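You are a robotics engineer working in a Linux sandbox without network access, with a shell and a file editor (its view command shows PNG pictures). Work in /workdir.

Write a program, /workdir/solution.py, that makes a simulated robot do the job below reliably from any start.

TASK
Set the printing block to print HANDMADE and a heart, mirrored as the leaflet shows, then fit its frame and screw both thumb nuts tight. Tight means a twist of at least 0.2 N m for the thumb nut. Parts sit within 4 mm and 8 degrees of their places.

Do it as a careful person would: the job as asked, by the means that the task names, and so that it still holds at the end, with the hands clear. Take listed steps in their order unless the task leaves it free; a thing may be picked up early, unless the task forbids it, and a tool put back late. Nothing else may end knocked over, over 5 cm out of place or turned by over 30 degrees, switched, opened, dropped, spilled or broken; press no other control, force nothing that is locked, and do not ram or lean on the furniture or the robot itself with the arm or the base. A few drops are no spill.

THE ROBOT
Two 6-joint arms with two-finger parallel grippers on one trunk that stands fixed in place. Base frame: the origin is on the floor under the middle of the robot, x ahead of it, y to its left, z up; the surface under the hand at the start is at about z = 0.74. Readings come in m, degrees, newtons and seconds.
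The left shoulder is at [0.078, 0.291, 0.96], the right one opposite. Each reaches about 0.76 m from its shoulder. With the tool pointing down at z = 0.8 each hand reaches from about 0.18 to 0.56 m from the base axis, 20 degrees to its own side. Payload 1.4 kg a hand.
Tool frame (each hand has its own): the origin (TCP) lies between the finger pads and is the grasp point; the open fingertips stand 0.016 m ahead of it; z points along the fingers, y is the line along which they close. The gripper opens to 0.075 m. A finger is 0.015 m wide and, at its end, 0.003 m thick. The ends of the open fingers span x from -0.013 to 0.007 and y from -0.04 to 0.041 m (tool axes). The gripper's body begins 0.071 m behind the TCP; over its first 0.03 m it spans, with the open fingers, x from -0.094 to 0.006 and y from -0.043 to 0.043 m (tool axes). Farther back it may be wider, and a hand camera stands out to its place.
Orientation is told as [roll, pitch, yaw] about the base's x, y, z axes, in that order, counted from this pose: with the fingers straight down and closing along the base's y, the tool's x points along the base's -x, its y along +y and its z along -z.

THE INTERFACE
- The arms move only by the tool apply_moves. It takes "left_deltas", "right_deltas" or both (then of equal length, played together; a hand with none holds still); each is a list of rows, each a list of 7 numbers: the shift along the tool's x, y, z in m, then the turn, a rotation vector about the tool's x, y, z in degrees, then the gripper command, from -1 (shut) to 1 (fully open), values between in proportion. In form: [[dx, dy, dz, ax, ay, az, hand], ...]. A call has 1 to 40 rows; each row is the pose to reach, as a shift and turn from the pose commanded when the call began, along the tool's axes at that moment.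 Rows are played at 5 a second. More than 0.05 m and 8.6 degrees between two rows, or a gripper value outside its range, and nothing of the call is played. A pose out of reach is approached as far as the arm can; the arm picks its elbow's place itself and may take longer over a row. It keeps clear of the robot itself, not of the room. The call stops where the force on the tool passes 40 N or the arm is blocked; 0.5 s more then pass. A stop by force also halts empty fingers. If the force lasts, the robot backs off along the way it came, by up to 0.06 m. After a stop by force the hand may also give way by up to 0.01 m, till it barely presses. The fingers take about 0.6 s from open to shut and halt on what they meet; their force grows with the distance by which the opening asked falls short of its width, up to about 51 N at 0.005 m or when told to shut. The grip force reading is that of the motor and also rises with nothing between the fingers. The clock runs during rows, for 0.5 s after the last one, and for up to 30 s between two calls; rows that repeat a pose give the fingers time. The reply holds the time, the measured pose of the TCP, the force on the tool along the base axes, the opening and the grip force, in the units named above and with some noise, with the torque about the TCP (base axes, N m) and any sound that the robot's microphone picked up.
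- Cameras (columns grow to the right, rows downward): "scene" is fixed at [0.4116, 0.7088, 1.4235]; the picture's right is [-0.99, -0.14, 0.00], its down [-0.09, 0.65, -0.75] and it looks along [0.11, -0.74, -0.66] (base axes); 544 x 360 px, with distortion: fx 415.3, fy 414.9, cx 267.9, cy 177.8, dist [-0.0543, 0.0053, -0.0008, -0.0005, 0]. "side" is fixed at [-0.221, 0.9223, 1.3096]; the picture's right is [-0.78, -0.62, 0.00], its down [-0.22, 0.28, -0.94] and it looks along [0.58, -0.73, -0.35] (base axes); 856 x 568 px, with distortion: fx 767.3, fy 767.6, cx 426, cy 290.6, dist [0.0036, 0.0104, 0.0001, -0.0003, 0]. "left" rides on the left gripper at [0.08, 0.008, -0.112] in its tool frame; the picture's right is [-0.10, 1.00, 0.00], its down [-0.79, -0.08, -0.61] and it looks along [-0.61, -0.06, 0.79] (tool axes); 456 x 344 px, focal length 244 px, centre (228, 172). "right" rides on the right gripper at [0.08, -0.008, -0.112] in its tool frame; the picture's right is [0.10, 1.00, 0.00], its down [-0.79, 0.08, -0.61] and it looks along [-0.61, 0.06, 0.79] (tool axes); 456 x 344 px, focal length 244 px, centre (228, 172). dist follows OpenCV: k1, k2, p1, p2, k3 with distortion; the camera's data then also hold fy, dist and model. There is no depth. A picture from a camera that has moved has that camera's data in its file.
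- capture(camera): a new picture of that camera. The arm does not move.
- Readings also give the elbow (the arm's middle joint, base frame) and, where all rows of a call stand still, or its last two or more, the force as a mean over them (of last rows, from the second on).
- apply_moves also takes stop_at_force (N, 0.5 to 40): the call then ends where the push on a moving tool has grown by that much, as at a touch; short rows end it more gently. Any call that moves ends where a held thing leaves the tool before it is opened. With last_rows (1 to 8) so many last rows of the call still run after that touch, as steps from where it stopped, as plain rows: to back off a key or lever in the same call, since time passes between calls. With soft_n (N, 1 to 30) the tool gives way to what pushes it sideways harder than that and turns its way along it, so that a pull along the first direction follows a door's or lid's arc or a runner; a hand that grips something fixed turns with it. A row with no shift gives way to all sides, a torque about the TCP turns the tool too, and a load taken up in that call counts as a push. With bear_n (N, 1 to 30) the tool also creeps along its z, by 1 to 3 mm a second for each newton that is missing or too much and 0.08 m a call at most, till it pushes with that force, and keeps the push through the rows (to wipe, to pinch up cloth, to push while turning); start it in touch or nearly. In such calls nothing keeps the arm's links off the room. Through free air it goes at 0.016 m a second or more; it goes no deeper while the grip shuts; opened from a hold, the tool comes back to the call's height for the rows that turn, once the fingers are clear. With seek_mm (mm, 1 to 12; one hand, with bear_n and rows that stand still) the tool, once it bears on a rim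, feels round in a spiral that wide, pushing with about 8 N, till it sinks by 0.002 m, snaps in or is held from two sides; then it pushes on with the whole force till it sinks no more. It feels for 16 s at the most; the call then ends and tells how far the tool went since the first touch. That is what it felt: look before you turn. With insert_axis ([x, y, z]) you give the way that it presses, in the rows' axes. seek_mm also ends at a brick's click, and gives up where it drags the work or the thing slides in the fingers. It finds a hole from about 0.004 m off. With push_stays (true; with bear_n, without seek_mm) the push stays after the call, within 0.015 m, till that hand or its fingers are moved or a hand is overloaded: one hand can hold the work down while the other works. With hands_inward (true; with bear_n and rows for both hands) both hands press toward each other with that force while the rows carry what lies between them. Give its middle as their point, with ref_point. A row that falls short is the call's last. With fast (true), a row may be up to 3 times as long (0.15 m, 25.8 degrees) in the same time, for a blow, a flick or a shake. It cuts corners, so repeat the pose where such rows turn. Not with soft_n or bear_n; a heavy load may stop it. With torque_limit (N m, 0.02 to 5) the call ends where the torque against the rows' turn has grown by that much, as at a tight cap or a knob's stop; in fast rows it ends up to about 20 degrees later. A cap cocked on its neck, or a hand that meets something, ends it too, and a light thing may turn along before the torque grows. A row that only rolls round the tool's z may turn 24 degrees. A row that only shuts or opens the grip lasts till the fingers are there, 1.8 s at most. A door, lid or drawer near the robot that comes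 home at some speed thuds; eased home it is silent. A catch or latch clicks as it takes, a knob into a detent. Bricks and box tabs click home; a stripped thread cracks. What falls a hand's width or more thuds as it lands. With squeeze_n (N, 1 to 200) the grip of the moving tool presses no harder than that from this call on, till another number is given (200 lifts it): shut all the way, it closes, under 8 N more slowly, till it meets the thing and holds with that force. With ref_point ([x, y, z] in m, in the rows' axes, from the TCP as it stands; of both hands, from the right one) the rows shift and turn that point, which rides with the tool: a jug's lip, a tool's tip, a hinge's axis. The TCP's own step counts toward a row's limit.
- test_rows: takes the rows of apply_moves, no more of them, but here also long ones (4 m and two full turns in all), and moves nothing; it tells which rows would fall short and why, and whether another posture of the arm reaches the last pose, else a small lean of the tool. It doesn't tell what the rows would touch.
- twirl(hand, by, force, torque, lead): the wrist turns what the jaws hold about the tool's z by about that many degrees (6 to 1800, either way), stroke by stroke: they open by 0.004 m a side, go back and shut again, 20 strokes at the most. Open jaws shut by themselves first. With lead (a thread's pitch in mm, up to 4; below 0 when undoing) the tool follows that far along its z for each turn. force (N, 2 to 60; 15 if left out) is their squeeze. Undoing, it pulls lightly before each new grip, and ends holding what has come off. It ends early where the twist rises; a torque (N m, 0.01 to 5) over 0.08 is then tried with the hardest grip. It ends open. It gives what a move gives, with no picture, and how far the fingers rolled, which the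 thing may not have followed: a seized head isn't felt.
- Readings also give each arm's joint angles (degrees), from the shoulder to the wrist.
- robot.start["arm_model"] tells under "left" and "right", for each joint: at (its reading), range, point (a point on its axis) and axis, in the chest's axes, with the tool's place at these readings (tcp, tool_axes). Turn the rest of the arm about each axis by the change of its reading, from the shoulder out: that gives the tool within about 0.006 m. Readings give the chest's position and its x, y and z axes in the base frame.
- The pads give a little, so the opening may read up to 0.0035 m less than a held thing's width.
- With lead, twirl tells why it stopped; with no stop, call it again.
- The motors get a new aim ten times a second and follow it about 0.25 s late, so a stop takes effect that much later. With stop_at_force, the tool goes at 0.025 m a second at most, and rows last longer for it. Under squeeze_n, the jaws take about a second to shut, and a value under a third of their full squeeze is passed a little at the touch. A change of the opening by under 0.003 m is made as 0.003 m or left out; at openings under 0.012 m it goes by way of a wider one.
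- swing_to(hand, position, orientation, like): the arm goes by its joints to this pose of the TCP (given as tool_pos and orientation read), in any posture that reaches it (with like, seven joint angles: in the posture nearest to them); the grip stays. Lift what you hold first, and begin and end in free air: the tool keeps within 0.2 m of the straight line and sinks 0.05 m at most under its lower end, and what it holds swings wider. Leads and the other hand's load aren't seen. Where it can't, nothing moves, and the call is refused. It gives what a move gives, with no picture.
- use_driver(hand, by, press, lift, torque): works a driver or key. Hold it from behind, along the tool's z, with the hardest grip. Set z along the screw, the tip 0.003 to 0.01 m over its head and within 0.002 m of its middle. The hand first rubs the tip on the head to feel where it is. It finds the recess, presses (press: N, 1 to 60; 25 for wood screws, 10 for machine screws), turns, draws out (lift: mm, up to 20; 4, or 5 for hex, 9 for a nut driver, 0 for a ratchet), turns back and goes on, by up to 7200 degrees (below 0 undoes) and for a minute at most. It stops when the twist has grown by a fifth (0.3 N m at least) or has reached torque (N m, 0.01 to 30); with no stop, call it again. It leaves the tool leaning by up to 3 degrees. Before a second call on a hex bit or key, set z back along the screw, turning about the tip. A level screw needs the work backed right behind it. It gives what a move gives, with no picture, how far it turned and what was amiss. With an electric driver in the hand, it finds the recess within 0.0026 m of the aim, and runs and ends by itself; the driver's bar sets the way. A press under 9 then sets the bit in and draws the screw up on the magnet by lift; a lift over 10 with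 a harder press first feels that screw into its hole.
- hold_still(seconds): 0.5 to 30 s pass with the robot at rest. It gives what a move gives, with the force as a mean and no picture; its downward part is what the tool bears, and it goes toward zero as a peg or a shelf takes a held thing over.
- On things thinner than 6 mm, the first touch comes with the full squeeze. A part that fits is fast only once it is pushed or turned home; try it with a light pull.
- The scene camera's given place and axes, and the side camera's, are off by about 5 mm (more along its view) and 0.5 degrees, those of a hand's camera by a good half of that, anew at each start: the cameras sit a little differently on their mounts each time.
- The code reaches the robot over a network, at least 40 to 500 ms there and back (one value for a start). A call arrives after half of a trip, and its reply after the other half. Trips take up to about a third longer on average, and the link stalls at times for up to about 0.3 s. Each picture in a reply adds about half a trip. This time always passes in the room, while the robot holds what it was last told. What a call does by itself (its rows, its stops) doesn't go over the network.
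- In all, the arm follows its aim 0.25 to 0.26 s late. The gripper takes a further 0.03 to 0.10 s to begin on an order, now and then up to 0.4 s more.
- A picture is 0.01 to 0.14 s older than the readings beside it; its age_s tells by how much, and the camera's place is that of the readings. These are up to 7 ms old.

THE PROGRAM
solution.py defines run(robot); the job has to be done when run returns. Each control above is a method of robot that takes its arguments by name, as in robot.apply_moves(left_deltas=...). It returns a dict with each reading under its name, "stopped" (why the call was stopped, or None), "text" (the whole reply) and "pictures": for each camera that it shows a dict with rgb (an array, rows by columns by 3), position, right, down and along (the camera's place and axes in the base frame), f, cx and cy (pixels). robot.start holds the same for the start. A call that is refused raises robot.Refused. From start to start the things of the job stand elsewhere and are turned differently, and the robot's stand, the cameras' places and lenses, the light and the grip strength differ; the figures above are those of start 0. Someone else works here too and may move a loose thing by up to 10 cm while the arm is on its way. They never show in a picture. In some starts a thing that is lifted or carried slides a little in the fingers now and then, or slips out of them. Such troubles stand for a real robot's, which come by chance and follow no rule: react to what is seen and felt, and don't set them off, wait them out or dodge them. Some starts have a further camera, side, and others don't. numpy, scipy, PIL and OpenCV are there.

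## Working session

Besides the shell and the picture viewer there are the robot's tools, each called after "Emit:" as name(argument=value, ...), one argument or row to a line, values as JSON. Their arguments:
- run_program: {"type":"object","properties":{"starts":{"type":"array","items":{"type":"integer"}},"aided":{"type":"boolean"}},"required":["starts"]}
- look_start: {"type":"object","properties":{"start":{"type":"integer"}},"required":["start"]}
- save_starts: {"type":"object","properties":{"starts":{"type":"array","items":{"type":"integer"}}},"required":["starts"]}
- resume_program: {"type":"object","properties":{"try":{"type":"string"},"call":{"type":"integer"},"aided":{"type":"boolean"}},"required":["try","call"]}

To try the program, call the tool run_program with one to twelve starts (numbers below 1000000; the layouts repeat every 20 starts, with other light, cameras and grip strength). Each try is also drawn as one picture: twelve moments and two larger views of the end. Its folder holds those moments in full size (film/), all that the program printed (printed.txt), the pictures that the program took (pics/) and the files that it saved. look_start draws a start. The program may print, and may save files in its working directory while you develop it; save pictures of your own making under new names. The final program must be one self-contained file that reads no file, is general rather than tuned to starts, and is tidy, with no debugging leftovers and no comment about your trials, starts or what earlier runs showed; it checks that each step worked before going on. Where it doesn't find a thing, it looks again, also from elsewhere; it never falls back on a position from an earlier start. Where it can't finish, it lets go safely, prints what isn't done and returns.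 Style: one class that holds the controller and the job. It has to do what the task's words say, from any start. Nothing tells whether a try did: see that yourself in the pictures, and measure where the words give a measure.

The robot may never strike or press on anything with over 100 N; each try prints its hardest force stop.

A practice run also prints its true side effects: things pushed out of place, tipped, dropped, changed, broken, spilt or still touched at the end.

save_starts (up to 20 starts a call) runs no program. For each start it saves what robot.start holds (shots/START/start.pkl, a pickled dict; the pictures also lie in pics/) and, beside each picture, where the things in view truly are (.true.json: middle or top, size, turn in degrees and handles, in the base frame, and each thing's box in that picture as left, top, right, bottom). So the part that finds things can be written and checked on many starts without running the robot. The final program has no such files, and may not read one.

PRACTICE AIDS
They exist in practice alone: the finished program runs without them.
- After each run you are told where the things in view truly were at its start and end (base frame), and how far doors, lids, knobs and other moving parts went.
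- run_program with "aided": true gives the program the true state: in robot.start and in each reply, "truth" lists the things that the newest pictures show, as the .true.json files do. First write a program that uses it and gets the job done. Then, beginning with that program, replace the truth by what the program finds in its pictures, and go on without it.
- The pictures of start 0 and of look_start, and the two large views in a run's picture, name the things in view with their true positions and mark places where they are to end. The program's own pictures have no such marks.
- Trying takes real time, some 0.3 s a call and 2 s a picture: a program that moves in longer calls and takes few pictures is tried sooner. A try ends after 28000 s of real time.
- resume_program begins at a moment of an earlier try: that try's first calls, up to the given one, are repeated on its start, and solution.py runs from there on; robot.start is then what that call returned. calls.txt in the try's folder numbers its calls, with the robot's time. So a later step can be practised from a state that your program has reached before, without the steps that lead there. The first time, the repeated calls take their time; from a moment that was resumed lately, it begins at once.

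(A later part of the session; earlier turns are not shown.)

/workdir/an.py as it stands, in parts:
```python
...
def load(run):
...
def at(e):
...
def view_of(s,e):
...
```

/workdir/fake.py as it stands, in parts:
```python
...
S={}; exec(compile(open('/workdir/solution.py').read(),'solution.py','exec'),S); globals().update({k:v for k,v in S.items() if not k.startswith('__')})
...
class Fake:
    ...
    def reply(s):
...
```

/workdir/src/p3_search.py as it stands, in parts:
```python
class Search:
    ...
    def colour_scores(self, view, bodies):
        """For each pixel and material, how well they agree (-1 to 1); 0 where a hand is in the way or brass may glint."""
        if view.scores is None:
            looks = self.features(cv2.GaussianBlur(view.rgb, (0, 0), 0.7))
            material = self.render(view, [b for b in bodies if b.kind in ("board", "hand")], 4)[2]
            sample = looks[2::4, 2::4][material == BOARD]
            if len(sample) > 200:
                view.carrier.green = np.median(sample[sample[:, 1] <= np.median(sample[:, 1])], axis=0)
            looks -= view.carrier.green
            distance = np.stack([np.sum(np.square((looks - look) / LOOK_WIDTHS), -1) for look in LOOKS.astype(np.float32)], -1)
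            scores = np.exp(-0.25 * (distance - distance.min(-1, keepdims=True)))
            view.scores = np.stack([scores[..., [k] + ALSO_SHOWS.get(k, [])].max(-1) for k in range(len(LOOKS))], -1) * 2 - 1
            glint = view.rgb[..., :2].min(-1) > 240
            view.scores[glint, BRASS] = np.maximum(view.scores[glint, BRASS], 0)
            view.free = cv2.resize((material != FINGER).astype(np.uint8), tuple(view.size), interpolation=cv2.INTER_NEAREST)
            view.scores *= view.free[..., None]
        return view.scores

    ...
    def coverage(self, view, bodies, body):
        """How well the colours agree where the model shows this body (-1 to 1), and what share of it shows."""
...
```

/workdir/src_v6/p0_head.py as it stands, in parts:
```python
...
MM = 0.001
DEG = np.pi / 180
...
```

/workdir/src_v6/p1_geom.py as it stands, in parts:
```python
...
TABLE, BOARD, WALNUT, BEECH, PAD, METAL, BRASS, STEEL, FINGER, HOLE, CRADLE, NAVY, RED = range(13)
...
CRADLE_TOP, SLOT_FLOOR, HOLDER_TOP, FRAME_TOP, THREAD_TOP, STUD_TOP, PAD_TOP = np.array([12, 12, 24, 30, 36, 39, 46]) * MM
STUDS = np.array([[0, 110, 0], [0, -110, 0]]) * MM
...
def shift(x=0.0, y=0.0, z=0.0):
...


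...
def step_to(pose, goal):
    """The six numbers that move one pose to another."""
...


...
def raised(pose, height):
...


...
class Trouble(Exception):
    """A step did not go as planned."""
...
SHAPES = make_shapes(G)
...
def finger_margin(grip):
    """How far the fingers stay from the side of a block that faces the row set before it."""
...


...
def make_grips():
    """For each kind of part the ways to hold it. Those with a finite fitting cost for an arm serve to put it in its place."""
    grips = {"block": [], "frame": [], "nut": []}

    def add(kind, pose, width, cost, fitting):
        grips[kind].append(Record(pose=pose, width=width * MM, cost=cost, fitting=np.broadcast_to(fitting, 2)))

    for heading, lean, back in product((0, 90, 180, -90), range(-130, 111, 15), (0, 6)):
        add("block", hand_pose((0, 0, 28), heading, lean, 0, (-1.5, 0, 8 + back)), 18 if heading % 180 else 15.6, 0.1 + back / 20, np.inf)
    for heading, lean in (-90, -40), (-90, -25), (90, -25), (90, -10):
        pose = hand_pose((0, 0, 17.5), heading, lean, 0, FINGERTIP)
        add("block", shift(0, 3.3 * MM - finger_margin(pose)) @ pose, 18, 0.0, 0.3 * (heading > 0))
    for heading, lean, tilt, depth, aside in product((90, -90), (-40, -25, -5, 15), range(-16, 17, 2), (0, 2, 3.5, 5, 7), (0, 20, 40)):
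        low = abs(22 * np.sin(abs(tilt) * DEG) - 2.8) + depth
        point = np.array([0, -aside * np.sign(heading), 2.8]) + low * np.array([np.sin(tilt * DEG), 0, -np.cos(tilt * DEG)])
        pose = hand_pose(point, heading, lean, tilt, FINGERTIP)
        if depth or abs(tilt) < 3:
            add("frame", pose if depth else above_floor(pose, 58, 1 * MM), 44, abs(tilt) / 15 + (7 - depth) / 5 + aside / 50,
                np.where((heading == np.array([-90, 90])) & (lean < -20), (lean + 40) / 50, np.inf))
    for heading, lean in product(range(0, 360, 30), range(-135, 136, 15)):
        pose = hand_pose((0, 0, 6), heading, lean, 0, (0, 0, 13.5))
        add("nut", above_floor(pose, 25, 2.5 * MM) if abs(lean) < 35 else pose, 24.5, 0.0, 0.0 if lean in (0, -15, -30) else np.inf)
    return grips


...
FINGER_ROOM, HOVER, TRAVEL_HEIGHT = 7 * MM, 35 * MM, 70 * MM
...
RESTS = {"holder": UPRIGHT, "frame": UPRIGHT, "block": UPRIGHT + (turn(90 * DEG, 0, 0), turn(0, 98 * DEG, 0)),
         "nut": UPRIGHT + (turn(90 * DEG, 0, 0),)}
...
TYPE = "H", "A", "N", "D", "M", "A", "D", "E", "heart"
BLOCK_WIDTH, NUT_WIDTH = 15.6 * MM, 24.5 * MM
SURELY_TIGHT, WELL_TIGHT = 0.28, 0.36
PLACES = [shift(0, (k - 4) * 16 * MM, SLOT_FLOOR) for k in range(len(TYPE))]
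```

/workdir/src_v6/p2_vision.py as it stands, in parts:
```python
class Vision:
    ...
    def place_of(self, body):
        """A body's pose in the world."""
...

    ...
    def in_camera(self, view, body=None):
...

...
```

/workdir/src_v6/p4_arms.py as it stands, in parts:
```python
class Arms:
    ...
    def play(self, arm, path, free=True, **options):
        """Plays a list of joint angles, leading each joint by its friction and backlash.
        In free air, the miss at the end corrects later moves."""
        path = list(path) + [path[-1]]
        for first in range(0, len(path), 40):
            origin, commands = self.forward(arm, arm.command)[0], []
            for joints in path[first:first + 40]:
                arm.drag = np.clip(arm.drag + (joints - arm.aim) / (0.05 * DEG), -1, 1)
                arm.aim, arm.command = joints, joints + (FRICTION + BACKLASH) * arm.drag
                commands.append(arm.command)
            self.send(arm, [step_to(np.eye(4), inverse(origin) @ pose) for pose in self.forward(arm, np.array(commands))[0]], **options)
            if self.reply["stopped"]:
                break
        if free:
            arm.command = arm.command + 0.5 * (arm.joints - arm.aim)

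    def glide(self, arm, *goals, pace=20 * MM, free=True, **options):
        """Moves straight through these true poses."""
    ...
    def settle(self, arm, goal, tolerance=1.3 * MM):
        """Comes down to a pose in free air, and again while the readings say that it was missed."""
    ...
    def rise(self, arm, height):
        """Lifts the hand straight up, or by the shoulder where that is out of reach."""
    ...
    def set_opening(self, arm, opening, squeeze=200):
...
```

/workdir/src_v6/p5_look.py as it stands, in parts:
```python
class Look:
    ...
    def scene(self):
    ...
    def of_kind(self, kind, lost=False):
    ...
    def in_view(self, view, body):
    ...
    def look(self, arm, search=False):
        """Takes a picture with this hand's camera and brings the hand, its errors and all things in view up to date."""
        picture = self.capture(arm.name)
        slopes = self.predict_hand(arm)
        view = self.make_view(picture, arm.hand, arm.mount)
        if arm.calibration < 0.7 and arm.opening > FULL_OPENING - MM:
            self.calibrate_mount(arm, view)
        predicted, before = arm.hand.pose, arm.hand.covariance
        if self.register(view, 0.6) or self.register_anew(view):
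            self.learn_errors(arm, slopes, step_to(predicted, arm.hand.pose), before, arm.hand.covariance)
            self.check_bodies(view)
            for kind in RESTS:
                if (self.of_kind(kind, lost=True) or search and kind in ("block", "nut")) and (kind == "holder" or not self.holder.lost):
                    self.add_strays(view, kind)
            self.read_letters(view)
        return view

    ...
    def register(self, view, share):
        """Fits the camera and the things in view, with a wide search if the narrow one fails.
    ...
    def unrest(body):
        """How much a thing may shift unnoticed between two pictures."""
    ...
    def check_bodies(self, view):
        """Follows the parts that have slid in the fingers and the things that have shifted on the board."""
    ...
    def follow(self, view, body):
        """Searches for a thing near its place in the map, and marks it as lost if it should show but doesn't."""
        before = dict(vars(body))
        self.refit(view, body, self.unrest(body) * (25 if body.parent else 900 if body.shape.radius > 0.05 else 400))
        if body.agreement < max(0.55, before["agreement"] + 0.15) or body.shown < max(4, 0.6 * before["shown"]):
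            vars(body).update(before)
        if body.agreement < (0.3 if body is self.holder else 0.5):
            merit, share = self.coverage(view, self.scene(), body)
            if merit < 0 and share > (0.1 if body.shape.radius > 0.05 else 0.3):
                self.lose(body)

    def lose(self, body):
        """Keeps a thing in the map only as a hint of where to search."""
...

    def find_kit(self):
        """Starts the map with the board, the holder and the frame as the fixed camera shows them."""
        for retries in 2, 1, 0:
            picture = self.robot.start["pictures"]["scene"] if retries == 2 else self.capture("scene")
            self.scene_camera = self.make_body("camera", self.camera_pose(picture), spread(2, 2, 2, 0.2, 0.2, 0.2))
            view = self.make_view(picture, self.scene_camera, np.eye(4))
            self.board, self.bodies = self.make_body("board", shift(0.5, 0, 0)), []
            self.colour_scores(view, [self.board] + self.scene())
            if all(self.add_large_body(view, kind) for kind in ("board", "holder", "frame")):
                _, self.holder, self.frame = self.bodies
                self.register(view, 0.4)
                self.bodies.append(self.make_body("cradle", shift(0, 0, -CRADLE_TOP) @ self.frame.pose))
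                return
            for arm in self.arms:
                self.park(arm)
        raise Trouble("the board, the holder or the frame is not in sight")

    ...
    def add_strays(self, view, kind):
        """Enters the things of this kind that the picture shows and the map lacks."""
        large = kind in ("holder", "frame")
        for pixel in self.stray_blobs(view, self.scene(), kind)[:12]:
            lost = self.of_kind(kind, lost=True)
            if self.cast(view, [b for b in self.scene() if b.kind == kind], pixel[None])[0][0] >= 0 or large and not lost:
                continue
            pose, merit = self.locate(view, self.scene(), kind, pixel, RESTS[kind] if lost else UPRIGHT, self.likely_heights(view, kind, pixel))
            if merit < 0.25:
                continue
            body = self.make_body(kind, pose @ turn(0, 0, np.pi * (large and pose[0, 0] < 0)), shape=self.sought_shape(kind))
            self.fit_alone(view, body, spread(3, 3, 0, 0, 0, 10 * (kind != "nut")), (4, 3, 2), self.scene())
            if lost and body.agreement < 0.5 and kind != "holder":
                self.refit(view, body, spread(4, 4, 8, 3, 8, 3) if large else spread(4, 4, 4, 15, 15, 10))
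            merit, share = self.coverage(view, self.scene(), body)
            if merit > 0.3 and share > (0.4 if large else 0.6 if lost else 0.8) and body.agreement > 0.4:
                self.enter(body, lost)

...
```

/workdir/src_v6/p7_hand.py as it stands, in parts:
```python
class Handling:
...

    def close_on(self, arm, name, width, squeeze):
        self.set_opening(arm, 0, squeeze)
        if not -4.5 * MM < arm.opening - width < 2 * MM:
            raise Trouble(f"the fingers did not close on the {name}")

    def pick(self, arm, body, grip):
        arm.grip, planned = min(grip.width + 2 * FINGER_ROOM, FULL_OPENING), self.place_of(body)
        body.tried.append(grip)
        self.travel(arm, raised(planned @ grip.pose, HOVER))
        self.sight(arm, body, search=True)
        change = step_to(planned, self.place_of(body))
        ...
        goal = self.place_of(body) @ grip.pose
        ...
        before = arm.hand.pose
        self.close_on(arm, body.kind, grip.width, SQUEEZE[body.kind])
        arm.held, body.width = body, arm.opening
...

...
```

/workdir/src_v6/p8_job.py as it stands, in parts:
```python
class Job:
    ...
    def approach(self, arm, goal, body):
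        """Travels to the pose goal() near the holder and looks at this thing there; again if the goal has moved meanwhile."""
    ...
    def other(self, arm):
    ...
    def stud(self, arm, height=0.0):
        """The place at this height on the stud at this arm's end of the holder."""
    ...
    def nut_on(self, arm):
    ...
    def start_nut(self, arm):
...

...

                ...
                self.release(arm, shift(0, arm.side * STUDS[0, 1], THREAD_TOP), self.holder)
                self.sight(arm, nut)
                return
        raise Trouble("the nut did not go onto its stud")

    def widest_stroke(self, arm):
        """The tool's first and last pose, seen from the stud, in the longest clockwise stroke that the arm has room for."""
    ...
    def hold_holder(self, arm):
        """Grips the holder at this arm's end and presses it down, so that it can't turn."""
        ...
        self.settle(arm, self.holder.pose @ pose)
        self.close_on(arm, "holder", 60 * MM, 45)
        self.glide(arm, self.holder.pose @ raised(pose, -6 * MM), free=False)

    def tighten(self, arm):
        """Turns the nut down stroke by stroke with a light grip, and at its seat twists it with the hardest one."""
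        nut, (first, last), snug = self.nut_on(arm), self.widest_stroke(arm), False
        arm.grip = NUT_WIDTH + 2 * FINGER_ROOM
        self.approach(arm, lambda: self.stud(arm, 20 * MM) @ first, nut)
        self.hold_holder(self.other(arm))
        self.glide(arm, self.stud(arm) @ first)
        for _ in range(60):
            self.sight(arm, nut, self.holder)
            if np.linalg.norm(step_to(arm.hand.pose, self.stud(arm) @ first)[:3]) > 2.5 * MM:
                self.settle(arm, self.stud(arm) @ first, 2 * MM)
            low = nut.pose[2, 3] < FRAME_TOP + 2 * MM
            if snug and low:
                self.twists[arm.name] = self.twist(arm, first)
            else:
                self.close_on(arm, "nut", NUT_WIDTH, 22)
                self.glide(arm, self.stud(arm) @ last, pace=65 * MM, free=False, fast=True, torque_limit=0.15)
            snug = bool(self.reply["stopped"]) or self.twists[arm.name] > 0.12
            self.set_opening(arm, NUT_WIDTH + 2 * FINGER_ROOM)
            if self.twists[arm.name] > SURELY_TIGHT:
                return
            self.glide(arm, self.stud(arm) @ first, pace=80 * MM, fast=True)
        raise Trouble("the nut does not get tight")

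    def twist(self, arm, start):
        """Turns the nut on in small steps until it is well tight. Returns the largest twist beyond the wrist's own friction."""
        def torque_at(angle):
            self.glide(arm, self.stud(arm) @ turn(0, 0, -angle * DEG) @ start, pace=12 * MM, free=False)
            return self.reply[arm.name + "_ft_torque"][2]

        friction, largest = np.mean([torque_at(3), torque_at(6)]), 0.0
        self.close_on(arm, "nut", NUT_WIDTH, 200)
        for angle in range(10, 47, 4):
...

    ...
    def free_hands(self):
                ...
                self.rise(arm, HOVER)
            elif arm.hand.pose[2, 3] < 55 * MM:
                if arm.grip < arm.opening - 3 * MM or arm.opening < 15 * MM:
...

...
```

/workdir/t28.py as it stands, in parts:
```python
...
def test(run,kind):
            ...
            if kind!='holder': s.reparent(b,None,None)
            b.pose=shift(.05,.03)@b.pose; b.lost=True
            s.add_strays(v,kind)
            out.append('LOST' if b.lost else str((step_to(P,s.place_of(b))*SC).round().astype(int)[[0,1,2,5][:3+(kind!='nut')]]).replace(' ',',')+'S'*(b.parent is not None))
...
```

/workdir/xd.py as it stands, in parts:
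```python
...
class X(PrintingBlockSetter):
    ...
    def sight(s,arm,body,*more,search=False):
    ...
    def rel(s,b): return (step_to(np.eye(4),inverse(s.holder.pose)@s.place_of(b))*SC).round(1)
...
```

```bash
cd /workdir && cat > ed.py <<'E'
def sub(f,a,b,n=1):
    f='/workdir/src/'+f; s=open(f).read(); assert s.count(a)>=1,(f,a); assert n==0 or s.count(a)==n,(f,a,s.count(a)); open(f,'w').write(s.replace(a,b))
E
python3 - <<'E'
from ed import sub
f='p5_look.py'
sub(f,'''            for kind in RESTS:
                if (self.of_kind(kind, lost=True) or search''','''            for kind in RESTS:
                for body in self.of_kind(kind, lost=True):
                    self.revive(view, body)
                if (self.of_kind(kind, lost=True) or search''')
sub(f,'''    def find_kit(self):''','''    def revive(self, view, body):
        """Takes a lost thing back into the map if the picture shows it in a seat on the holder or near its last place."""
        seats = {"frame": [shift(0, 0, HOLDER_TOP)],
                 "nut": [shift(0, arm.side * STUDS[0, 1], 33 * MM) for arm in self.arms if not self.nut_on(arm)]}.get(body.kind, [])
        before = dict(vars(body))
        for body.pose, body.parent in [(seat, self.holder) for seat in seats] + [(body.pose, None)] * (body.parent is None):
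            body.lost, body.shown, body.agreement = False, 0, 0.0
            if body in self.scene() and self.in_view(view, body):
                self.follow(view, body)
                if body.shown >= 8 and body.agreement > 0.55 and self.coverage(view, self.scene(), body)[0] > 0.3:
                    return
        vars(body).update(before)

    def find_kit(self):''')
f='p4_arms.py'
sub(f,'arm.command = arm.command + 0.5 * (arm.joints - arm.aim)','arm.command = arm.command + 0.5 * np.clip(arm.joints - arm.aim, -DEG, DEG)')
f='p8_job.py'
sub(f,'''                self.sight(arm, nut)
                return
        raise''','''                self.sight(arm, nut)
                return
            if nut.agreement < 0.45:
                raise Trouble("the nut has tilted in the fingers")
        raise''')
s=open('src/'+f).read()
a=s.index('    def tighten(self, arm):'); b=s.index('    def twist(self, arm, start):')
s=s[:a]+'''    def tighten(self, arm):
        """Turns the nut down stroke by stroke with a light grip, and at its seat twists it with the hardest one.
        Between two strokes the hand turns back above the nut and is aimed anew."""
        nut, (first, last), snug, height = self.nut_on(arm), self.widest_stroke(arm), False, np.inf
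        arm.grip = NUT_WIDTH + 2 * FINGER_ROOM
        for pose in last, first:
            self.approach(arm, lambda pose=pose: self.stud(arm, 20 * MM) @ pose, self.holder)
        self.hold_holder(self.other(arm))
        for _ in range(40):
            self.sight(arm, self.holder)
            if nut.lost:
                raise Trouble("the nut is no longer on its stud")
            snug, height = snug or nut.pose[2, 3] > height - 0.15 * MM, nut.pose[2, 3]
            self.settle(arm, self.stud(arm) @ first, 2.5 * MM)
            if snug and height < FRAME_TOP + 1.5 * MM:
                self.twists[arm.name] = self.twist(arm, first)
            else:
                self.close_on(arm, "nut", NUT_WIDTH, 22)
                self.glide(arm, self.stud(arm) @ last, pace=65 * MM, free=False, fast=True, torque_limit=0.15)
            snug = bool(self.reply["stopped"]) or self.twists[arm.name] > 0.12
            self.set_opening(arm, NUT_WIDTH + 2 * FINGER_ROOM)
            self.rise(arm, 20 * MM)
            if self.twists[arm.name] > SURELY_TIGHT:
                return
            self.glide(arm, self.stud(arm, 20 * MM) @ first, pace=65 * MM, fast=True)
        raise Trouble("the nut does not get tight")

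'''+s[b:]
open('src/'+f,'w').write(s)
sub(f,'arm.hand.pose[2, 3] < 55 * MM','arm.hand.pose[2, 3] < TRAVEL_HEIGHT')
sub('p1_geom.py','shift(0, 3.3 * MM - finger_margin(pose))','shift(0, 3.5 * MM - finger_margin(pose))')
E
python3 build.py xd.py; sed -i 's/            s.add_strays(v,kind)/            s.revive(v,b); s.add_strays(v,kind) if b.lost else out.append("r")/; s/if kind!=.holder.: s.reparent(b,None,None)/s.reparent(b,None,None)/; s/b.pose=shift(.05,.03)@b.pose; b.lost=True/b.pose=(shift(.05,.03) if kind!="holder" else shift(.004,.003))@b.pose; b.lost=True/' t28.py
(python3 t28.py nut,frame,holder 100 101 102 103 > tmp/a.txt 2>&1 & python3 t28.py nut,frame,holder 104 107 109 111 > tmp/b.txt 2>&1; wait); cat tmp/a.txt tmp/b.txt
```

```text
100 nut r [0,0,0]S [,30,102,-36] r [0,0,0]S r [0,0,0]S r [0,0,0]S r [0,0,0]S 1s
100 frame r [0,0,0,0]S r [0,1,0,0]S LOST r [0,0,0,0]S r [0,0,0,0]S r [0,0,0,0]S r [0,0,0,0]S r [0,0,0,0]S 2s
100 holder r [0,0,0,0] r [0,0,0,0] r [0,0,0,0] r [0,0,0,0] LOST r [0,0,0,0] r [0,0,0,0] r [0,0,0,0] 8s
101 nut r [0,0,0]S LOST r [0,0,0]S r [0,0,0]S LOST r [0,0,0]S r [0,0,0]S 1s
101 frame r [0,0,0,0]S r [0,0,0,0]S LOST r [0,0,0,0]S r [0,0,0,0]S r [0,0,0,0]S r [0,0,0,0]S r [0,0,0,0]S 2s
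101 holder r [0,0,0,0] r [0,0,0,0] r [0,0,0,0] r [0,0,0,0] r [0,0,0,0] r [0,0,0,0] r [0,0,0,0] r [0,0,0,0] 8s
102 nut r [0,0,0]S LOST r [0,0,0]S r [0,0,0]S [,,0,122,-36] r [0,0,0]S r [0,0,0]S r [0,0,0]S 2s
102 frame r [0,0,0,0]S r [0,0,0,0]S r [0,0,0,0]S r [0,0,0,0]S r [0,0,0,0]S r [0,0,0,0]S r [0,0,0,0]S r [0,0,0,0]S 1s
102 holder r [0,0,0,0] r [0,0,0,0] r [0,0,0,0] r [0,0,0,0] LOST r [0,1,0,0] r [0,0,0,0] r [0,0,0,0] 8s
103 nut r [0,0,0]S LOST r [0,0,0]S r [0,0,0]S LOST r [0,0,0]S r [0,0,0]S r [0,0,0]S 2s
103 frame r [0,0,0,0]S r [0,0,0,0]S r [,0,-1,,0,,0]S r [0,1,0,0]S r [0,0,0,0]S r [0,0,0,0]S r [,0,-1,,0,,0]S r [0,0,0,0]S 1s
103 holder r [0,0,0,0] r [0,0,0,0] r [0,0,0,0] r [0,0,0,0] r [0,2,0,0] r [0,0,0,0] r [0,0,0,0] r [0,0,0,0] 8s
104 nut r [0,0,0]S LOST r [0,0,0]S r [0,0,0]S [,-7,125,-36] r [0,0,0]S r [0,0,0]S r [0,0,0]S 2s
104 frame r [0,0,0,0]S r [0,0,0,0]S r [,0,-1,,0,,0]S r [0,0,0,0]S r [0,0,0,0]S r [0,0,0,0]S r [0,0,0,0]S r [0,0,0,0]S r [0,0,0,0]S r [0,0,0,0]S 2s
104 holder LOST r [0,0,0,0] r [,0,-1,,0,,0] r [0,0,0,0] r [0,0,0,0] r [0,0,0,0] r [0,0,0,0] r [0,0,0,0] r [0,0,0,0] r [0,0,0,0] 10s
107 nut r [0,0,0]S LOST r [0,0,0]S r [0,0,0]S LOST r [0,0,0]S r [,0,,0,-1]S r [0,0,0]S 2s
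107 frame r [0,0,0,0]S r [0,1,0,0]S r [0,0,0,0]S r [0,0,0,0]S r [0,0,0,0]S r [0,0,0,0]S r [,0,-1,,0,,0]S r [0,0,0,0]S 1s
107 holder r [0,0,0,0] r [0,0,0,0] r [,0,-2,,0,,0] r [0,0,0,0] r [0,0,0,0] r [0,0,0,0] r [0,0,0,0] r [0,0,0,0] 8s
109 nut r [0,0,0]S LOST r [0,0,0]S r [0,0,0]S LOST r [0,0,0]S r [0,0,0]S 2s
109 frame r [0,0,0,0]S r [0,0,0,0]S r [0,0,0,0]S r [0,0,0,0]S r [0,0,0,0]S r [0,0,0,0]S r [,0,-1,,0,,0]S r [0,0,0,0]S 1s
109 holder LOST r [0,0,0,0] r [0,0,0,0] r [0,0,0,0] r [0,0,0,0] r [0,0,0,0] r [0,0,0,0] r [0,0,0,0] 8s
111 nut LOST r [0,0,0]S r [0,0,0]S [,-9,133,-38] r [0,0,0]S 2s
111 frame r [0,0,0,0]S LOST r [0,0,0,0]S r [0,0,0,0]S r [0,0,0,0]S r [0,0,0,0]S r [0,0,0,0]S 3s
111 holder r [0,0,0,0] r [0,0,0,0] r [,0,-1,,0,,0] r [0,0,0,0] r [0,0,0,0] r [0,0,0,0] r [0,0,0,0] 7s
```

```bash
cd /workdir && cat > t29.py <<'E'
exec(open('/workdir/an.py').read())
for run,n in (('034_start100',364),('034_start111',367),('034_start101',None),('034_start109',None)):
    L=[e for e in load(run) if 'pic' in e]
    if n is None:
        tr=open(f'/workdir/runs/{run}/trace.txt').read().split('\n'); n1=int([l for l in tr if 'STEP screw the right' in l][0].split()[0]); n=[e['n'] for e in L if e['n']>n1][0]
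    e=[e for e in L if e['n']==n][0]
    for dz in (0,0.6,1.2,3,-1):
        s=at(e); b=[b for b in s.bodies if b.kind=='nut' and b.pose[1,3]<0][0]; b.lost=False; z0=b.pose[2,3]; b.pose=raised(b.pose,dz*MM)
        v=view_of(s,e); s.register(v,.6); z1=b.pose[2,3]; s.check_bodies(v)
        print(run[-3:],dz,'%.1f -> %.1f -> %.1f'%(z0*1e3,z1*1e3,b.pose[2,3]*1e3),b.lost,b.shown,round(b.agreement,2),np.round(s.coverage(v,s.scene(),b),2))
# false revivals and first-sight distances
for k in (100,102,105,107,110):
    L=[e for e in load(f'034_start{k}') if 'pic' in e]; bad=0; cnt=0; far=[]; nb=4
    for e in L[:75]:
        s=at(e); v=view_of(s,e)
        far+=[round(np.linalg.norm(s.in_camera(v,b)[:3,3]),2) for b in s.bodies[nb:]]; nb=len(s.bodies)
        if not e['fitted']: continue
        for b in [s.frame]+s.of_kind('nut')[:1]:
            if b.parent is None:
                keep=dict(vars(b)); b.lost=True; b.pose=shift(0,0,.03)@b.pose; s.revive(v,b); cnt+=1
                if not b.lost: bad+=1; print('false',k,e['n'],b.kind,s.rel(b),b.agreement)
                vars(b).update(keep)
    print(k,cnt,bad,far,flush=True)
E
python3 t29.py
```

```text
100 0 35.4 -> 35.5 -> 35.5 True 14 0.46 [-0.1  1. ]
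100 0.6 35.4 -> 35.9 -> 35.9 True 14 0.46 [-0.1  1. ]
100 1.2 35.4 -> 36.4 -> 36.4 True 14 0.4 [-0.1  1. ]
100 3 35.4 -> 38.3 -> 38.3 True 14 0.12 [-0.1  1. ]
100 -1 35.4 -> 35.0 -> 35.0 True 14 0.46 [-0.1  1. ]
111 0 35.7 -> 35.8 -> 35.8 True 14 0.36 [-0.  1.]
111 0.6 35.7 -> 36.1 -> 36.1 True 13 0.39 [-0.  1.]
111 1.2 35.7 -> 36.7 -> 36.7 True 13 0.38 [-0.1  1. ]
111 3 35.7 -> 38.5 -> 38.5 True 13 0.15 [-0.1  1. ]
111 -1 35.7 -> 35.4 -> 35.4 True 14 0.36 [-0.  1.]
101 0 35.4 -> 35.4 -> 35.4 False 16 1.0 [0.8 1. ]
101 0.6 35.4 -> 35.5 -> 35.5 False 16 1.0 [0.7 1. ]
101 1.2 35.4 -> 35.6 -> 35.6 False 16 1.0 [0.8 1. ]
101 3 35.4 -> 38.3 -> 35.4 False 16 1.0 [0.8 1. ]
101 -1 35.4 -> 35.3 -> 35.3 False 16 1.0 [0.8 1. ]
109 0 35.5 -> 35.5 -> 35.5 False 16 0.94 [0.4 1. ]
109 0.6 35.5 -> 35.6 -> 35.6 False 16 0.94 [0.5 1. ]
109 1.2 35.5 -> 35.8 -> 35.8 False 15 0.94 [0.5 1. ]
109 3 35.5 -> 38.5 -> 35.5 False 16 0.94 [0.4 1. ]
109 -1 35.5 -> 35.4 -> 35.4 False 16 0.94 [0.5 1. ]
false 100 253 nut [  0.  110.   35.9   0.    0.    0. ] 1.0
100 131 1 [0.45, 0.29, 0.33, 0.27, 0.28, 0.25, 0.3, 0.28, 0.27, 0.29, 0.27, 0.33, 0.24, 0.29]
102 132 0 [0.3, 0.32, 0.27, 0.26, 0.31, 0.27, 0.24, 0.28, 0.31, 0.34, 0.26, 0.29, 0.24, 0.27]
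105 131 0 [0.32, 0.28, 0.26, 0.27, 0.25, 0.31, 0.27, 0.31, 0.28, 0.35, 0.28, 0.25, 0.28, 0.28]
false 107 69 frame [129.4   1.8  42.    0.    0.   -0.3] 0.6438356164383562
107 138 1 [0.27, 0.3, 0.34, 0.28, 0.25, 0.32, 0.29, 0.3, 0.27, 0.34, 0.28, 0.25, 0.29, 0.27]
false 110 12 frame [129.5   0.   42.    0.   -0.    0.3] 0.6363636363636362
false 110 258 nut [ -0. 110.  36.   0.   0.  -0.] 1.0
110 131 2 [0.29, 0.27, 0.31, 0.25, 0.3, 0.27, 0.24, 0.3, 0.27, 0.25, 0.29, 0.3, 0.27, 0.27]
```

```bash
cd /workdir && python3 - <<'E'
from ed import sub
f='p5_look.py'
s=open('src/'+f).read()
a=s.index('    def revive(self'); b=s.index('    def find_kit(self')
s=s[:a]+'''    def revive(self, view, body):
        """Takes a lost thing back into the map if the picture shows it in its seat, or the holder near its last place."""
        places = {"holder": [body.pose], "frame": [shift(0, 0, HOLDER_TOP)], "block": [],
                  "nut": [shift(0, arm.side * STUDS[0, 1], 33 * MM) for arm in self.arms if not self.nut_on(arm)]}
        before = dict(vars(body))
        for place in places[body.kind]:
            vars(body).update(pose=place, parent=None if body is self.holder else self.holder, lost=False, shown=0, agreement=0.0)
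            if body in self.scene() and self.in_view(view, body):
                self.follow(view, body)
                if body.shown >= 8 and body.agreement > 0.55 and self.coverage(view, self.scene(), body)[0] > 0.3:
                    return
        vars(body).update(before)

'''+s[b:]
open('src/'+f,'w').write(s)
sub(f,'''        """Searches for a thing near its place in the map, and marks it as lost if it should show but doesn't."""''',
'''        """Searches for a thing near its place in the map, and marks a loose one as lost if it should show but doesn't."""''')
sub(f,'if body.agreement < (0.3 if body is self.holder else 0.5):','if body.parent is None and body.agreement < (0.3 if body is self.holder else 0.5):')
sub(f,'''            if merit < 0.25:
                continue''','''            if merit < 0.25 or not large and np.linalg.norm((pose - view.carrier.pose @ view.mount)[:3, 3]) > 0.35:
                continue''')
f='p3_search.py'
sub(f,'''            glint = view.rgb[..., :2].min(-1) > 240
            view.scores[glint, BRASS] = np.maximum(view.scores[glint, BRASS], 0)
''','')
sub(f,' or brass may glint','')
f='p8_job.py'
sub(f,'''            if nut.lost:
                raise Trouble("the nut is no longer on its stud")
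''','')
sub(f,'''            if snug and height < FRAME_TOP + 1.5 * MM:
                self.twists[arm.name] = self.twist(arm, first)
            else:
                self.close_on(arm, "nut", NUT_WIDTH, 22)
                self.glide(arm, self.stud(arm) @ last, pace=65 * MM, free=False, fast=True, torque_limit=0.15)
''','''            if snug and height < FRAME_TOP + 1.5 * MM:
                self.twists[arm.name] = self.twist(arm, nut, first)
            else:
                self.stroke(arm, nut, last)
''')
sub(f,'''    def twist(self, arm, start):''','''    def stroke(self, arm, nut, end):
        """Turns the nut with a light grip until the tool has this pose or the nut is snug."""
        start = arm.hand.pose
        self.close_on(arm, nut, NUT_WIDTH, 22)
        self.glide(arm, self.stud(arm) @ end, pace=65 * MM, free=False, fast=True, torque_limit=0.15)
        sunk = THREAD_PITCH * abs(step_to(start, arm.hand.pose)[5]) / (2 * np.pi)
        nut.pose = raised(nut.pose, -np.clip(nut.pose[2, 3] - FRAME_TOP, 0, sunk))

    def twist(self, arm, nut, start):''')
sub(f,'self.close_on(arm, "nut", NUT_WIDTH, 200)','self.close_on(arm, nut, NUT_WIDTH, 200)')
sub(f,'self.close_on(arm, "holder", 60 * MM, 45)','self.close_on(arm, self.holder, 60 * MM, 45)')
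f='p7_hand.py'
sub(f,'''    def close_on(self, arm, name, width, squeeze):
        self.set_opening(arm, 0, squeeze)
        if not -4.5 * MM < arm.opening - width < 2 * MM:
            raise Trouble(f"the fingers did not close on the {name}")''','''    def close_on(self, arm, body, width, squeeze):
        """Shuts the fingers on a thing; it counts as lost if they don't stop at its width."""
        self.set_opening(arm, 0, squeeze)
        if not -4.5 * MM < arm.opening - width < 2 * MM:
            self.lose(body)
            raise Trouble(f"the fingers did not close on the {body.kind}")''')
sub(f,'self.close_on(arm, body.kind, grip.width','self.close_on(arm, body, grip.width')
sub('p1_geom.py','BLOCK_WIDTH, NUT_WIDTH = 15.6 * MM, 24.5 * MM','BLOCK_WIDTH, NUT_WIDTH, THREAD_PITCH = 15.6 * MM, 24.5 * MM, 1 * MM')
E
python3 build.py xd.py; sed -n 1,200p fake.py | head -120
```

```text
"""Local stand-in for the robot: python3 fake.py START [hook.py]. Ray-cast pictures, joint offsets, attach-on-grip physics."""
import sys,pickle,json,os,time,numpy as np,cv2
from scipy.spatial.transform import Rotation
S={}; exec(compile(open('/workdir/solution.py').read(),'solution.py','exec'),S); globals().update({k:v for k,v in S.items() if not k.startswith('__')})
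LAY=[('H',80,-185,6),('M',10,-185,-4),('E',-60,-185,183),('D',80,-245,177),('A',10,-245,3),('K',-60,-245,0),('N',80,185,-3),('heart',10,185,180),('D',-60,185,4),('L',80,245,5),('A',10,245,2),('T',-60,245,-6)]
class Fake:
    class Refused(Exception): pass
    def __init__(s,n):
        s.start=st=pickle.load(open(f'/workdir/shots/{n}/start.pkl','rb')); s.rng=np.random.default_rng(n)
        V=s.V=object.__new__(PrintingBlockSetter); V.robot=s; s.arms={h:V.make_arm(h) for h in('left','right')}; s.calls=s.pics=0; s.t=0; s.hook=None; s.worst={}
        t=[t for t in json.load(open(f'/workdir/shots/{n}/pics/000_scene.true.json'))['things'] if t['name']=='type holder'][0]
        W=shift(*t['centre'][:2])@turn(0,0,(t['yaw']+90)*DEG); b=V.make_body
        s.B=[b('board',W@shift(.045)),b('cradle',W@shift(.135)),b('holder',W),b('frame',W@shift(.135,0,.012)),b('nut',W@shift(-.073,.044)),b('nut',W@shift(-.073,-.044))]
        for l,x,y,a in LAY: s.B.append(b('block',W@shift(x*MM,y*MM)@turn(0,0,a*DEG))); s.B[-1].letter=l
        for a in s.arms.values():
            a.off=s.rng.normal(size=6)*np.array([.5,.8,.8,2,1,1])*DEG; a.nominal_mount=a.mount; a.mount=shift(*s.rng.normal(size=3)*2*MM)@a.mount; a.cmd=V.forward(a,a.joints)[0]; a.opening=.075; s.put(a,a.cmd)
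        st['pictures']['scene']=s.capture('scene')['pictures']['scene']
    def put(s,a,pose):
        q=s.V.solve(a,pose)
        if s.V.room(a,q)<-10*DEG or q[2]<0 or np.any(np.delete(np.minimum(q-a.limits[:,0],a.limits[:,1]-q),2)<0): print('FAKE out of reach',a.name,(q/DEG).round())
        a.drag=np.clip(a.drag+(q-a.joints)/(.1*DEG),-1,1); a.joints=q; a.read=s.V.forward(a,q)[0]; a.hand.pose=s.V.forward(a,q+a.off-BACKLASH*a.drag)[0]; a.hand.shape=hand_shape(round(a.opening/MM))
    def reply(s):
        r=dict(stopped=None,text='',clock=s.t,pictures={})
        for h,a in s.arms.items():
            r[h+'_tool_pos']=list((a.read[:3,3]+[0,0,.748]).round(4)); r[h+'_orientation']=list(Rotation.from_matrix(a.read[:3,:3]@DOWN[:3,:3].T).as_euler('xyz',degrees=True).round(1))
            r[h+'_opening']=a.opening; r[h+'_grip_force']=20*(a.held is not None); r[h+'_contact_force']=r[h+'_mean force']=[0,0,0]; r[h+'_ft_torque']=[0,0,0]
        return r
    def jaw(s,a,w):
        if a.held is not None and w>a.opening+.001:
            b=a.held; P=s.V.place_of(b); b.parent=None; a.held=None; k=np.argmax(abs(P[2,:3])); up=P[:3,k]*np.sign(P[2,k]); c=np.cross(up,[0,0,1])
            P=moved(P,np.r_[0,0,0,c/max(np.linalg.norm(c),1e-9)*np.arccos(min(1,up[2]))]); l=apply(inverse(s.B[2].pose),P[:3,3]); on=abs(l[0])<.03 and abs(l[1])<.128
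            z={'block':.012 if abs(l[0])<.002 else .024,'frame':.024,'nut':.037}[b.kind] if on else 0; dz=z-apply(P,b.shape.corners)[:,2].min()
            print('FAKE release',b.kind,b.letter,'at',(l*1e3).round(1),'drop %.1f tilt %.1f'%(-dz*1e3,np.arccos(min(1,up[2]))/DEG)); b.pose=shift(0,0,dz)@P
        if a.held is None and w<a.opening:
            for b in s.B[3:]:
                P=inverse(a.hand.pose)@s.V.place_of(b); g=apply(inverse(P),grid([-.004,0,.004],np.linspace(-a.opening/2,a.opening/2,80),[3*MM,8*MM,13*MM]))
                hit=np.any([np.all(g@p.planes[:,:3].T+p.planes[:,3]<0,1) for p in b.shape.parts],0)
                if hit.sum()>20 and b.parent is None:
                    y=apply(P,g[hit])[:,1]
                    if np.ptp(y)>w:
                        if b.kind=='block':
                            k=np.argmax(abs(P[1,:3])); ax=P[:3,k]*np.sign(P[1,k]); P=moved(P,np.r_[0,0,0,np.cross(ax,[0,1,0])]); P=shift(0,-apply(P,[0,0,.024])[1])@P
                        else: P=shift(0,-(y.max()+y.min())/2)@P
                        b.pose=P; b.parent=a.hand; a.held=b; a.opening=np.ptp(y); break
        if a.held is None: a.opening=w
    def touch(s,a):
        for who in [a.hand]+([a.held] if a.held else []):
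            pts=apply(s.V.place_of(who),np.vstack([who.shape.corners,who.shape.pieces.mean(1)]))
            d={'ground':pts[:,2].min()}
            for b in s.B[1:]:
                if b is not a.held and np.linalg.norm(s.V.place_of(b)[:3,3]-a.hand.pose[:3,3])<.25:
                    g=apply(inverse(s.V.place_of(b)),pts); d[b.kind+str(b.letter)]=min((g@p.planes[:,:3].T+p.planes[:,3]).max(1).min() for p in b.shape.parts)
            for k,x in d.items():
                if x<-.0025 and s.worst.get((who.kind,k))!=s.calls: s.worst[who.kind,k]=s.calls; print('FAKE hit call',s.calls,a.name,who.kind,k,round(x*1e3,1))
    def apply_moves(s,**kw):
        s.calls+=1
        for h,a in s.arms.items():
            rows=kw.get(h+'_deltas')
            if rows:
                assert len(rows)<=40; last=np.eye(4)
                for r in rows:
                    T=moved(np.eye(4),np.r_[r[:3],np.array(r[3:6])*DEG]); d=step_to(last,T); last=T; assert -1<=r[6]<=1
                    assert np.linalg.norm(d[:3])<=.05 and np.linalg.norm(d[3:])<=8.6*DEG,('row too long',d)
                    q0=s.V.solve(a,a.cmd@T); q=np.clip(a.joints,q0-FRICTION,q0+FRICTION); s.put(a,s.V.forward(a,q)[0]); s.jaw(a,(r[6]+1)/2*.075); s.touch(a)
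                a.cmd=a.cmd@T; s.t+=len(rows)*.2+.5; s.put(a,a.read)
        if s.hook: s.hook(s)
        return s.reply()
    def hold_still(s,seconds): return s.reply()
    def capture(s,camera):
        s.pics+=1; s.calls+=s.pics>1; V=s.V; P=dict(s.start['pictures'][camera]); P.pop('dist',None)
        if camera in s.arms: a=s.arms[camera]; C=a.read@a.nominal_mount; v=V.make_view(P,a.hand,a.mount); P.update(position=(C[:3,3]+[0,0,.748]).round(4),right=C[:3,0],down=C[:3,1],along=C[:3,2])
        else: v=V.make_view(P,V.make_body('camera',V.camera_pose(P)@shift(.003,.002,.004)),np.eye(4))
        w,h=v.size; px=(grid(np.arange(w*2.),np.arange(h*2.)).reshape(h*2,w*2,2)-.5)/2; B=s.B+[a.hand for a in s.arms.values()]
        idx,face,mat,dep=V.cast(v,B,px); F=LOOKS[mat].copy(); F[...,0]+=np.where(np.isin(mat,(WALNUT,BEECH,METAL,BRASS)),((face*7)%5-2)*.13,0)
        for n,b in enumerate(B):
            m=(idx==n)&(mat==PAD)
            if b.kind=='block' and m.any():
                l=apply(inverse(V.in_camera(v,b)),V.rays(v,px[m])*dep[m][:,None])/MM; ink=glyph_image(b.letter)[(16-l[:,0]*2).astype(int).clip(0,31),(14-l[:,1]*2).astype(int).clip(0,27)]>.5
                F[m]=np.where(ink[:,None],LOOKS[RED if b.letter=='heart' else NAVY],F[m])
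        F+=[4.8,-.04,.15]; g=F[...,0]-(F[...,1]-F[...,2])/3; rgb=np.maximum(np.exp(np.stack([g+F[...,1],g,g-F[...,2]],-1))-8,0).astype(np.float32)
        P['rgb']=(cv2.GaussianBlur(cv2.resize(rgb**2.2,(w,h),interpolation=cv2.INTER_AREA),(0,0),.6)**(1/2.2)+s.rng.normal(size=(h,w,3))*1.5).clip(0,255).astype(np.uint8)
        cv2.imwrite(f'/workdir/tmp/fake/{s.pics:03d}_{camera}.png',P['rgb'][...,::-1]); return dict(pictures={camera:P},text='')
if __name__=='__main__':
    os.makedirs('/workdir/tmp/fake',exist_ok=True); os.chdir('/workdir/tmp/fake'); f=Fake(int(sys.argv[1]))
    if len(sys.argv)>2: exec(open('/workdir/'+sys.argv[2]).read())
    S['run'](f); print('FAKE end',f.calls,'calls',f.pics,'pics',round(f.t),'s')
```

```bash
cd /workdir && sed -i "s/assert np.linalg.norm(d\[:3\])<=.05 and np.linalg.norm(d\[3:\])<=8.6\*DEG/assert np.linalg.norm(d[:3])<=.05 and np.linalg.norm(d[3:])<=8.6*DEG*(3 if kw.get('fast') else 1)/" fake.py && cat > hk.py <<'E'
S['X'].press_end=lambda s,arm:0.0
_tw=S['X'].twist
S['X'].twist=lambda s,*a:(_tw(s,*a),0.4)[1]
_st=S['X'].stroke
def st(s,arm,nut,end):
    n=[b for b in f.B if b.kind=='nut']; b=min(n,key=lambda b:np.linalg.norm((f.V.place_of(b)-s.place_of(nut))[:3,3])); P=f.V.place_of(b)
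    _st(s,arm,nut,end); s.set_opening(arm,.0385); b.pose=P; b.pose[2,3]=max(.0296,P[2,3]-.002)
S['X'].stroke=st
E
time python3 fake.py 8 hk.py 2>&1 | grep -v "release" | tail -20; grep -E "STEP|TWIST|TROUBLE" tmp/fake/trace.txt | tail -14
```

```text
FAKE hit call 171 left block holderNone -3.2
FAKE hit call 199 left block holderNone -3.2
FAKE hit call 215 left block holderNone -3.1
FAKE hit call 242 left hand holderNone -3.0
FAKE hit call 245 left hand holderNone -4.0
An attempt to set the left nut on its stud failed: the nut did not go onto its stud.
An attempt to set the left nut on its stud failed: the nut did not go onto its stud.
An attempt to set the left nut on its stud failed: the nut did not go onto its stud.
An attempt to set the left nut on its stud failed: the nut did not go onto its stud.
An attempt to set the left nut on its stud failed: the nut did not go onto its stud.
An attempt to set the left nut on its stud failed: the nut did not go onto its stud.
An attempt to set the left nut on its stud failed: the nut did not go onto its stud.
An attempt to set the left nut on its stud failed: the nut did not go onto its stud.
An attempt to set the left nut on its stud failed: the nut did not go onto its stud.
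An attempt to set the left nut on its stud failed: the nut did not go onto its stud.
An attempt to set the left nut on its stud failed: the nut did not go onto its stud.
An attempt to set the left nut on its stud failed: the nut did not go onto its stud.
Not done: set the left nut on its stud; set the right nut on its stud; screw the left nut tight; screw the right nut tight; check the finished block.
calls 664 pics 208 cpu 745
FAKE end 664 calls 209 pics 1016 s
480 STEP set the left nut on its stud t788 wall 347
512 TROUBLE the nut did not go onto its stud
512 STEP set the left nut on its stud t826 wall 363
534 STEP set the left nut on its stud t860 wall 383
560 TROUBLE the nut did not go onto its stud
560 STEP set the left nut on its stud t893 wall 391
592 TROUBLE the nut did not go onto its stud
592 STEP set the left nut on its stud t929 wall 404
624 TROUBLE the nut did not go onto its stud
624 STEP set the left nut on its stud t967 wall 421
656 TROUBLE the nut did not go onto its stud
656 STEP clear the hands t1003 wall 432
663 STEP park an arm t1012 wall 435
664 STEP park an arm t1016 wall 435
real	7m15.189s
user	11m58.174s
sys	0m27.151s
```

```bash
cd /workdir && cat >> hk.py <<'E'
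_wk=S['X'].work
def wk(s):
    H=f.B[2].pose
    for n,l in enumerate(TYPE):
        b=[b for b in s.of_kind('block') if b.letter==l and b.parent is None][0]; t=min(f.B[6:],key=lambda t:np.linalg.norm((t.pose-b.pose)[:3,3]))
        t.pose=H@PLACES[n]; b.pose,b.parent,b.shape,b.covariance=PLACES[n],s.holder,SHAPES['type'],None
    f.B[3].pose=H@shift(0,0,.024); s.frame.pose=shift(0,0,.024); s.frame.parent=s.holder
    for t,b,y in zip(f.B[4:6],s.of_kind('nut'),(.11,-.11)): t.pose=H@shift(0,y,.036); b.pose=shift(0,y,.036); b.parent=s.holder; b.covariance=50*s.unrest(b)
    s.of_kind('nut')[1].lost=True
    _wk(s)
S['X'].work=wk
E
time python3 fake.py 8 hk.py 2>&1 | grep -v "release" | tail -20; grep -E "STEP|TWIST|TROUBLE" tmp/fake/trace.txt | tail -14
```

```text
An attempt to screw the left nut tight failed: the fingers did not close on the holder.
FAKE hit call 155 right hand holderNone -8.6
FAKE hit call 169 right hand holderNone -8.6
An attempt to screw the left nut tight failed: the fingers did not close on the holder.
FAKE hit call 170 right hand holderNone -8.6
FAKE hit call 199 right hand holderNone -8.9
An attempt to screw the left nut tight failed: the fingers did not close on the holder.
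FAKE hit call 200 right hand holderNone -8.9
FAKE hit call 214 right hand holderNone -8.8
An attempt to screw the left nut tight failed: the fingers did not close on the holder.
FAKE hit call 215 right hand holderNone -8.8
FAKE hit call 250 right hand holderNone -8.6
An attempt to screw the left nut tight failed: the fingers did not close on the holder.
FAKE hit call 251 right hand holderNone -8.6
FAKE hit call 265 right hand holderNone -8.7
An attempt to screw the left nut tight failed: the fingers did not close on the holder.
FAKE hit call 266 right hand holderNone -8.7
Not done: screw the left nut tight; screw the right nut tight; check the finished block.
calls 271 pics 90 cpu 382
FAKE end 271 calls 91 pics 697 s
199 TROUBLE the fingers did not close on the holder
199 STEP find the holder t507 wall 173
204 STEP screw the left nut tight t520 wall 177
214 TROUBLE the fingers did not close on the holder
214 STEP find the holder t550 wall 185
240 STEP screw the left nut tight t606 wall 211
250 TROUBLE the fingers did not close on the holder
250 STEP find the holder t637 wall 218
255 STEP screw the left nut tight t649 wall 222
265 TROUBLE the fingers did not close on the holder
265 STEP find the holder t680 wall 229
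270 STEP clear the hands t692 wall 233
270 STEP park an arm t692 wall 233
271 STEP park an arm t697 wall 233
real	3m53.722s
user	6m2.718s
sys	0m19.196s
```

```bash
cd /workdir && cat >> hk.py <<'E'
_co=S['X'].close_on
def co(s,arm,body,*a):
    if body.kind!='holder': _co(s,arm,body,*a)
S['X'].close_on=co
E
export OMP_NUM_THREADS=1 OPENBLAS_NUM_THREADS=1; time python3 fake.py 8 hk.py 2>&1 | grep -v "release" | tail -20; grep -E "STEP|TWIST|TROUBLE" tmp/fake/trace.txt | tail -14
```

```text
The printing block is set. Twist on the nuts: 0.40 and 0.40 N m.
calls 165 pics 27 cpu 78
FAKE end 165 calls 28 pics 292 s
0 STEP find the kit t0 wall 1
0 STEP look over the board t0 wall 1
14 STEP check the row t23 wall 19
17 STEP press the frame down t34 wall 22
17 STEP screw the left nut tight t34 wall 22
89 TWIST 0.0
91 STEP screw the right nut tight t156 wall 62
158 TWIST 0.0
160 STEP check the finished block t273 wall 75
164 STEP clear the hands t287 wall 78
164 STEP park an arm t287 wall 78
165 STEP park an arm t292 wall 78
real	1m18.480s
user	1m11.287s
sys	0m6.747s
```

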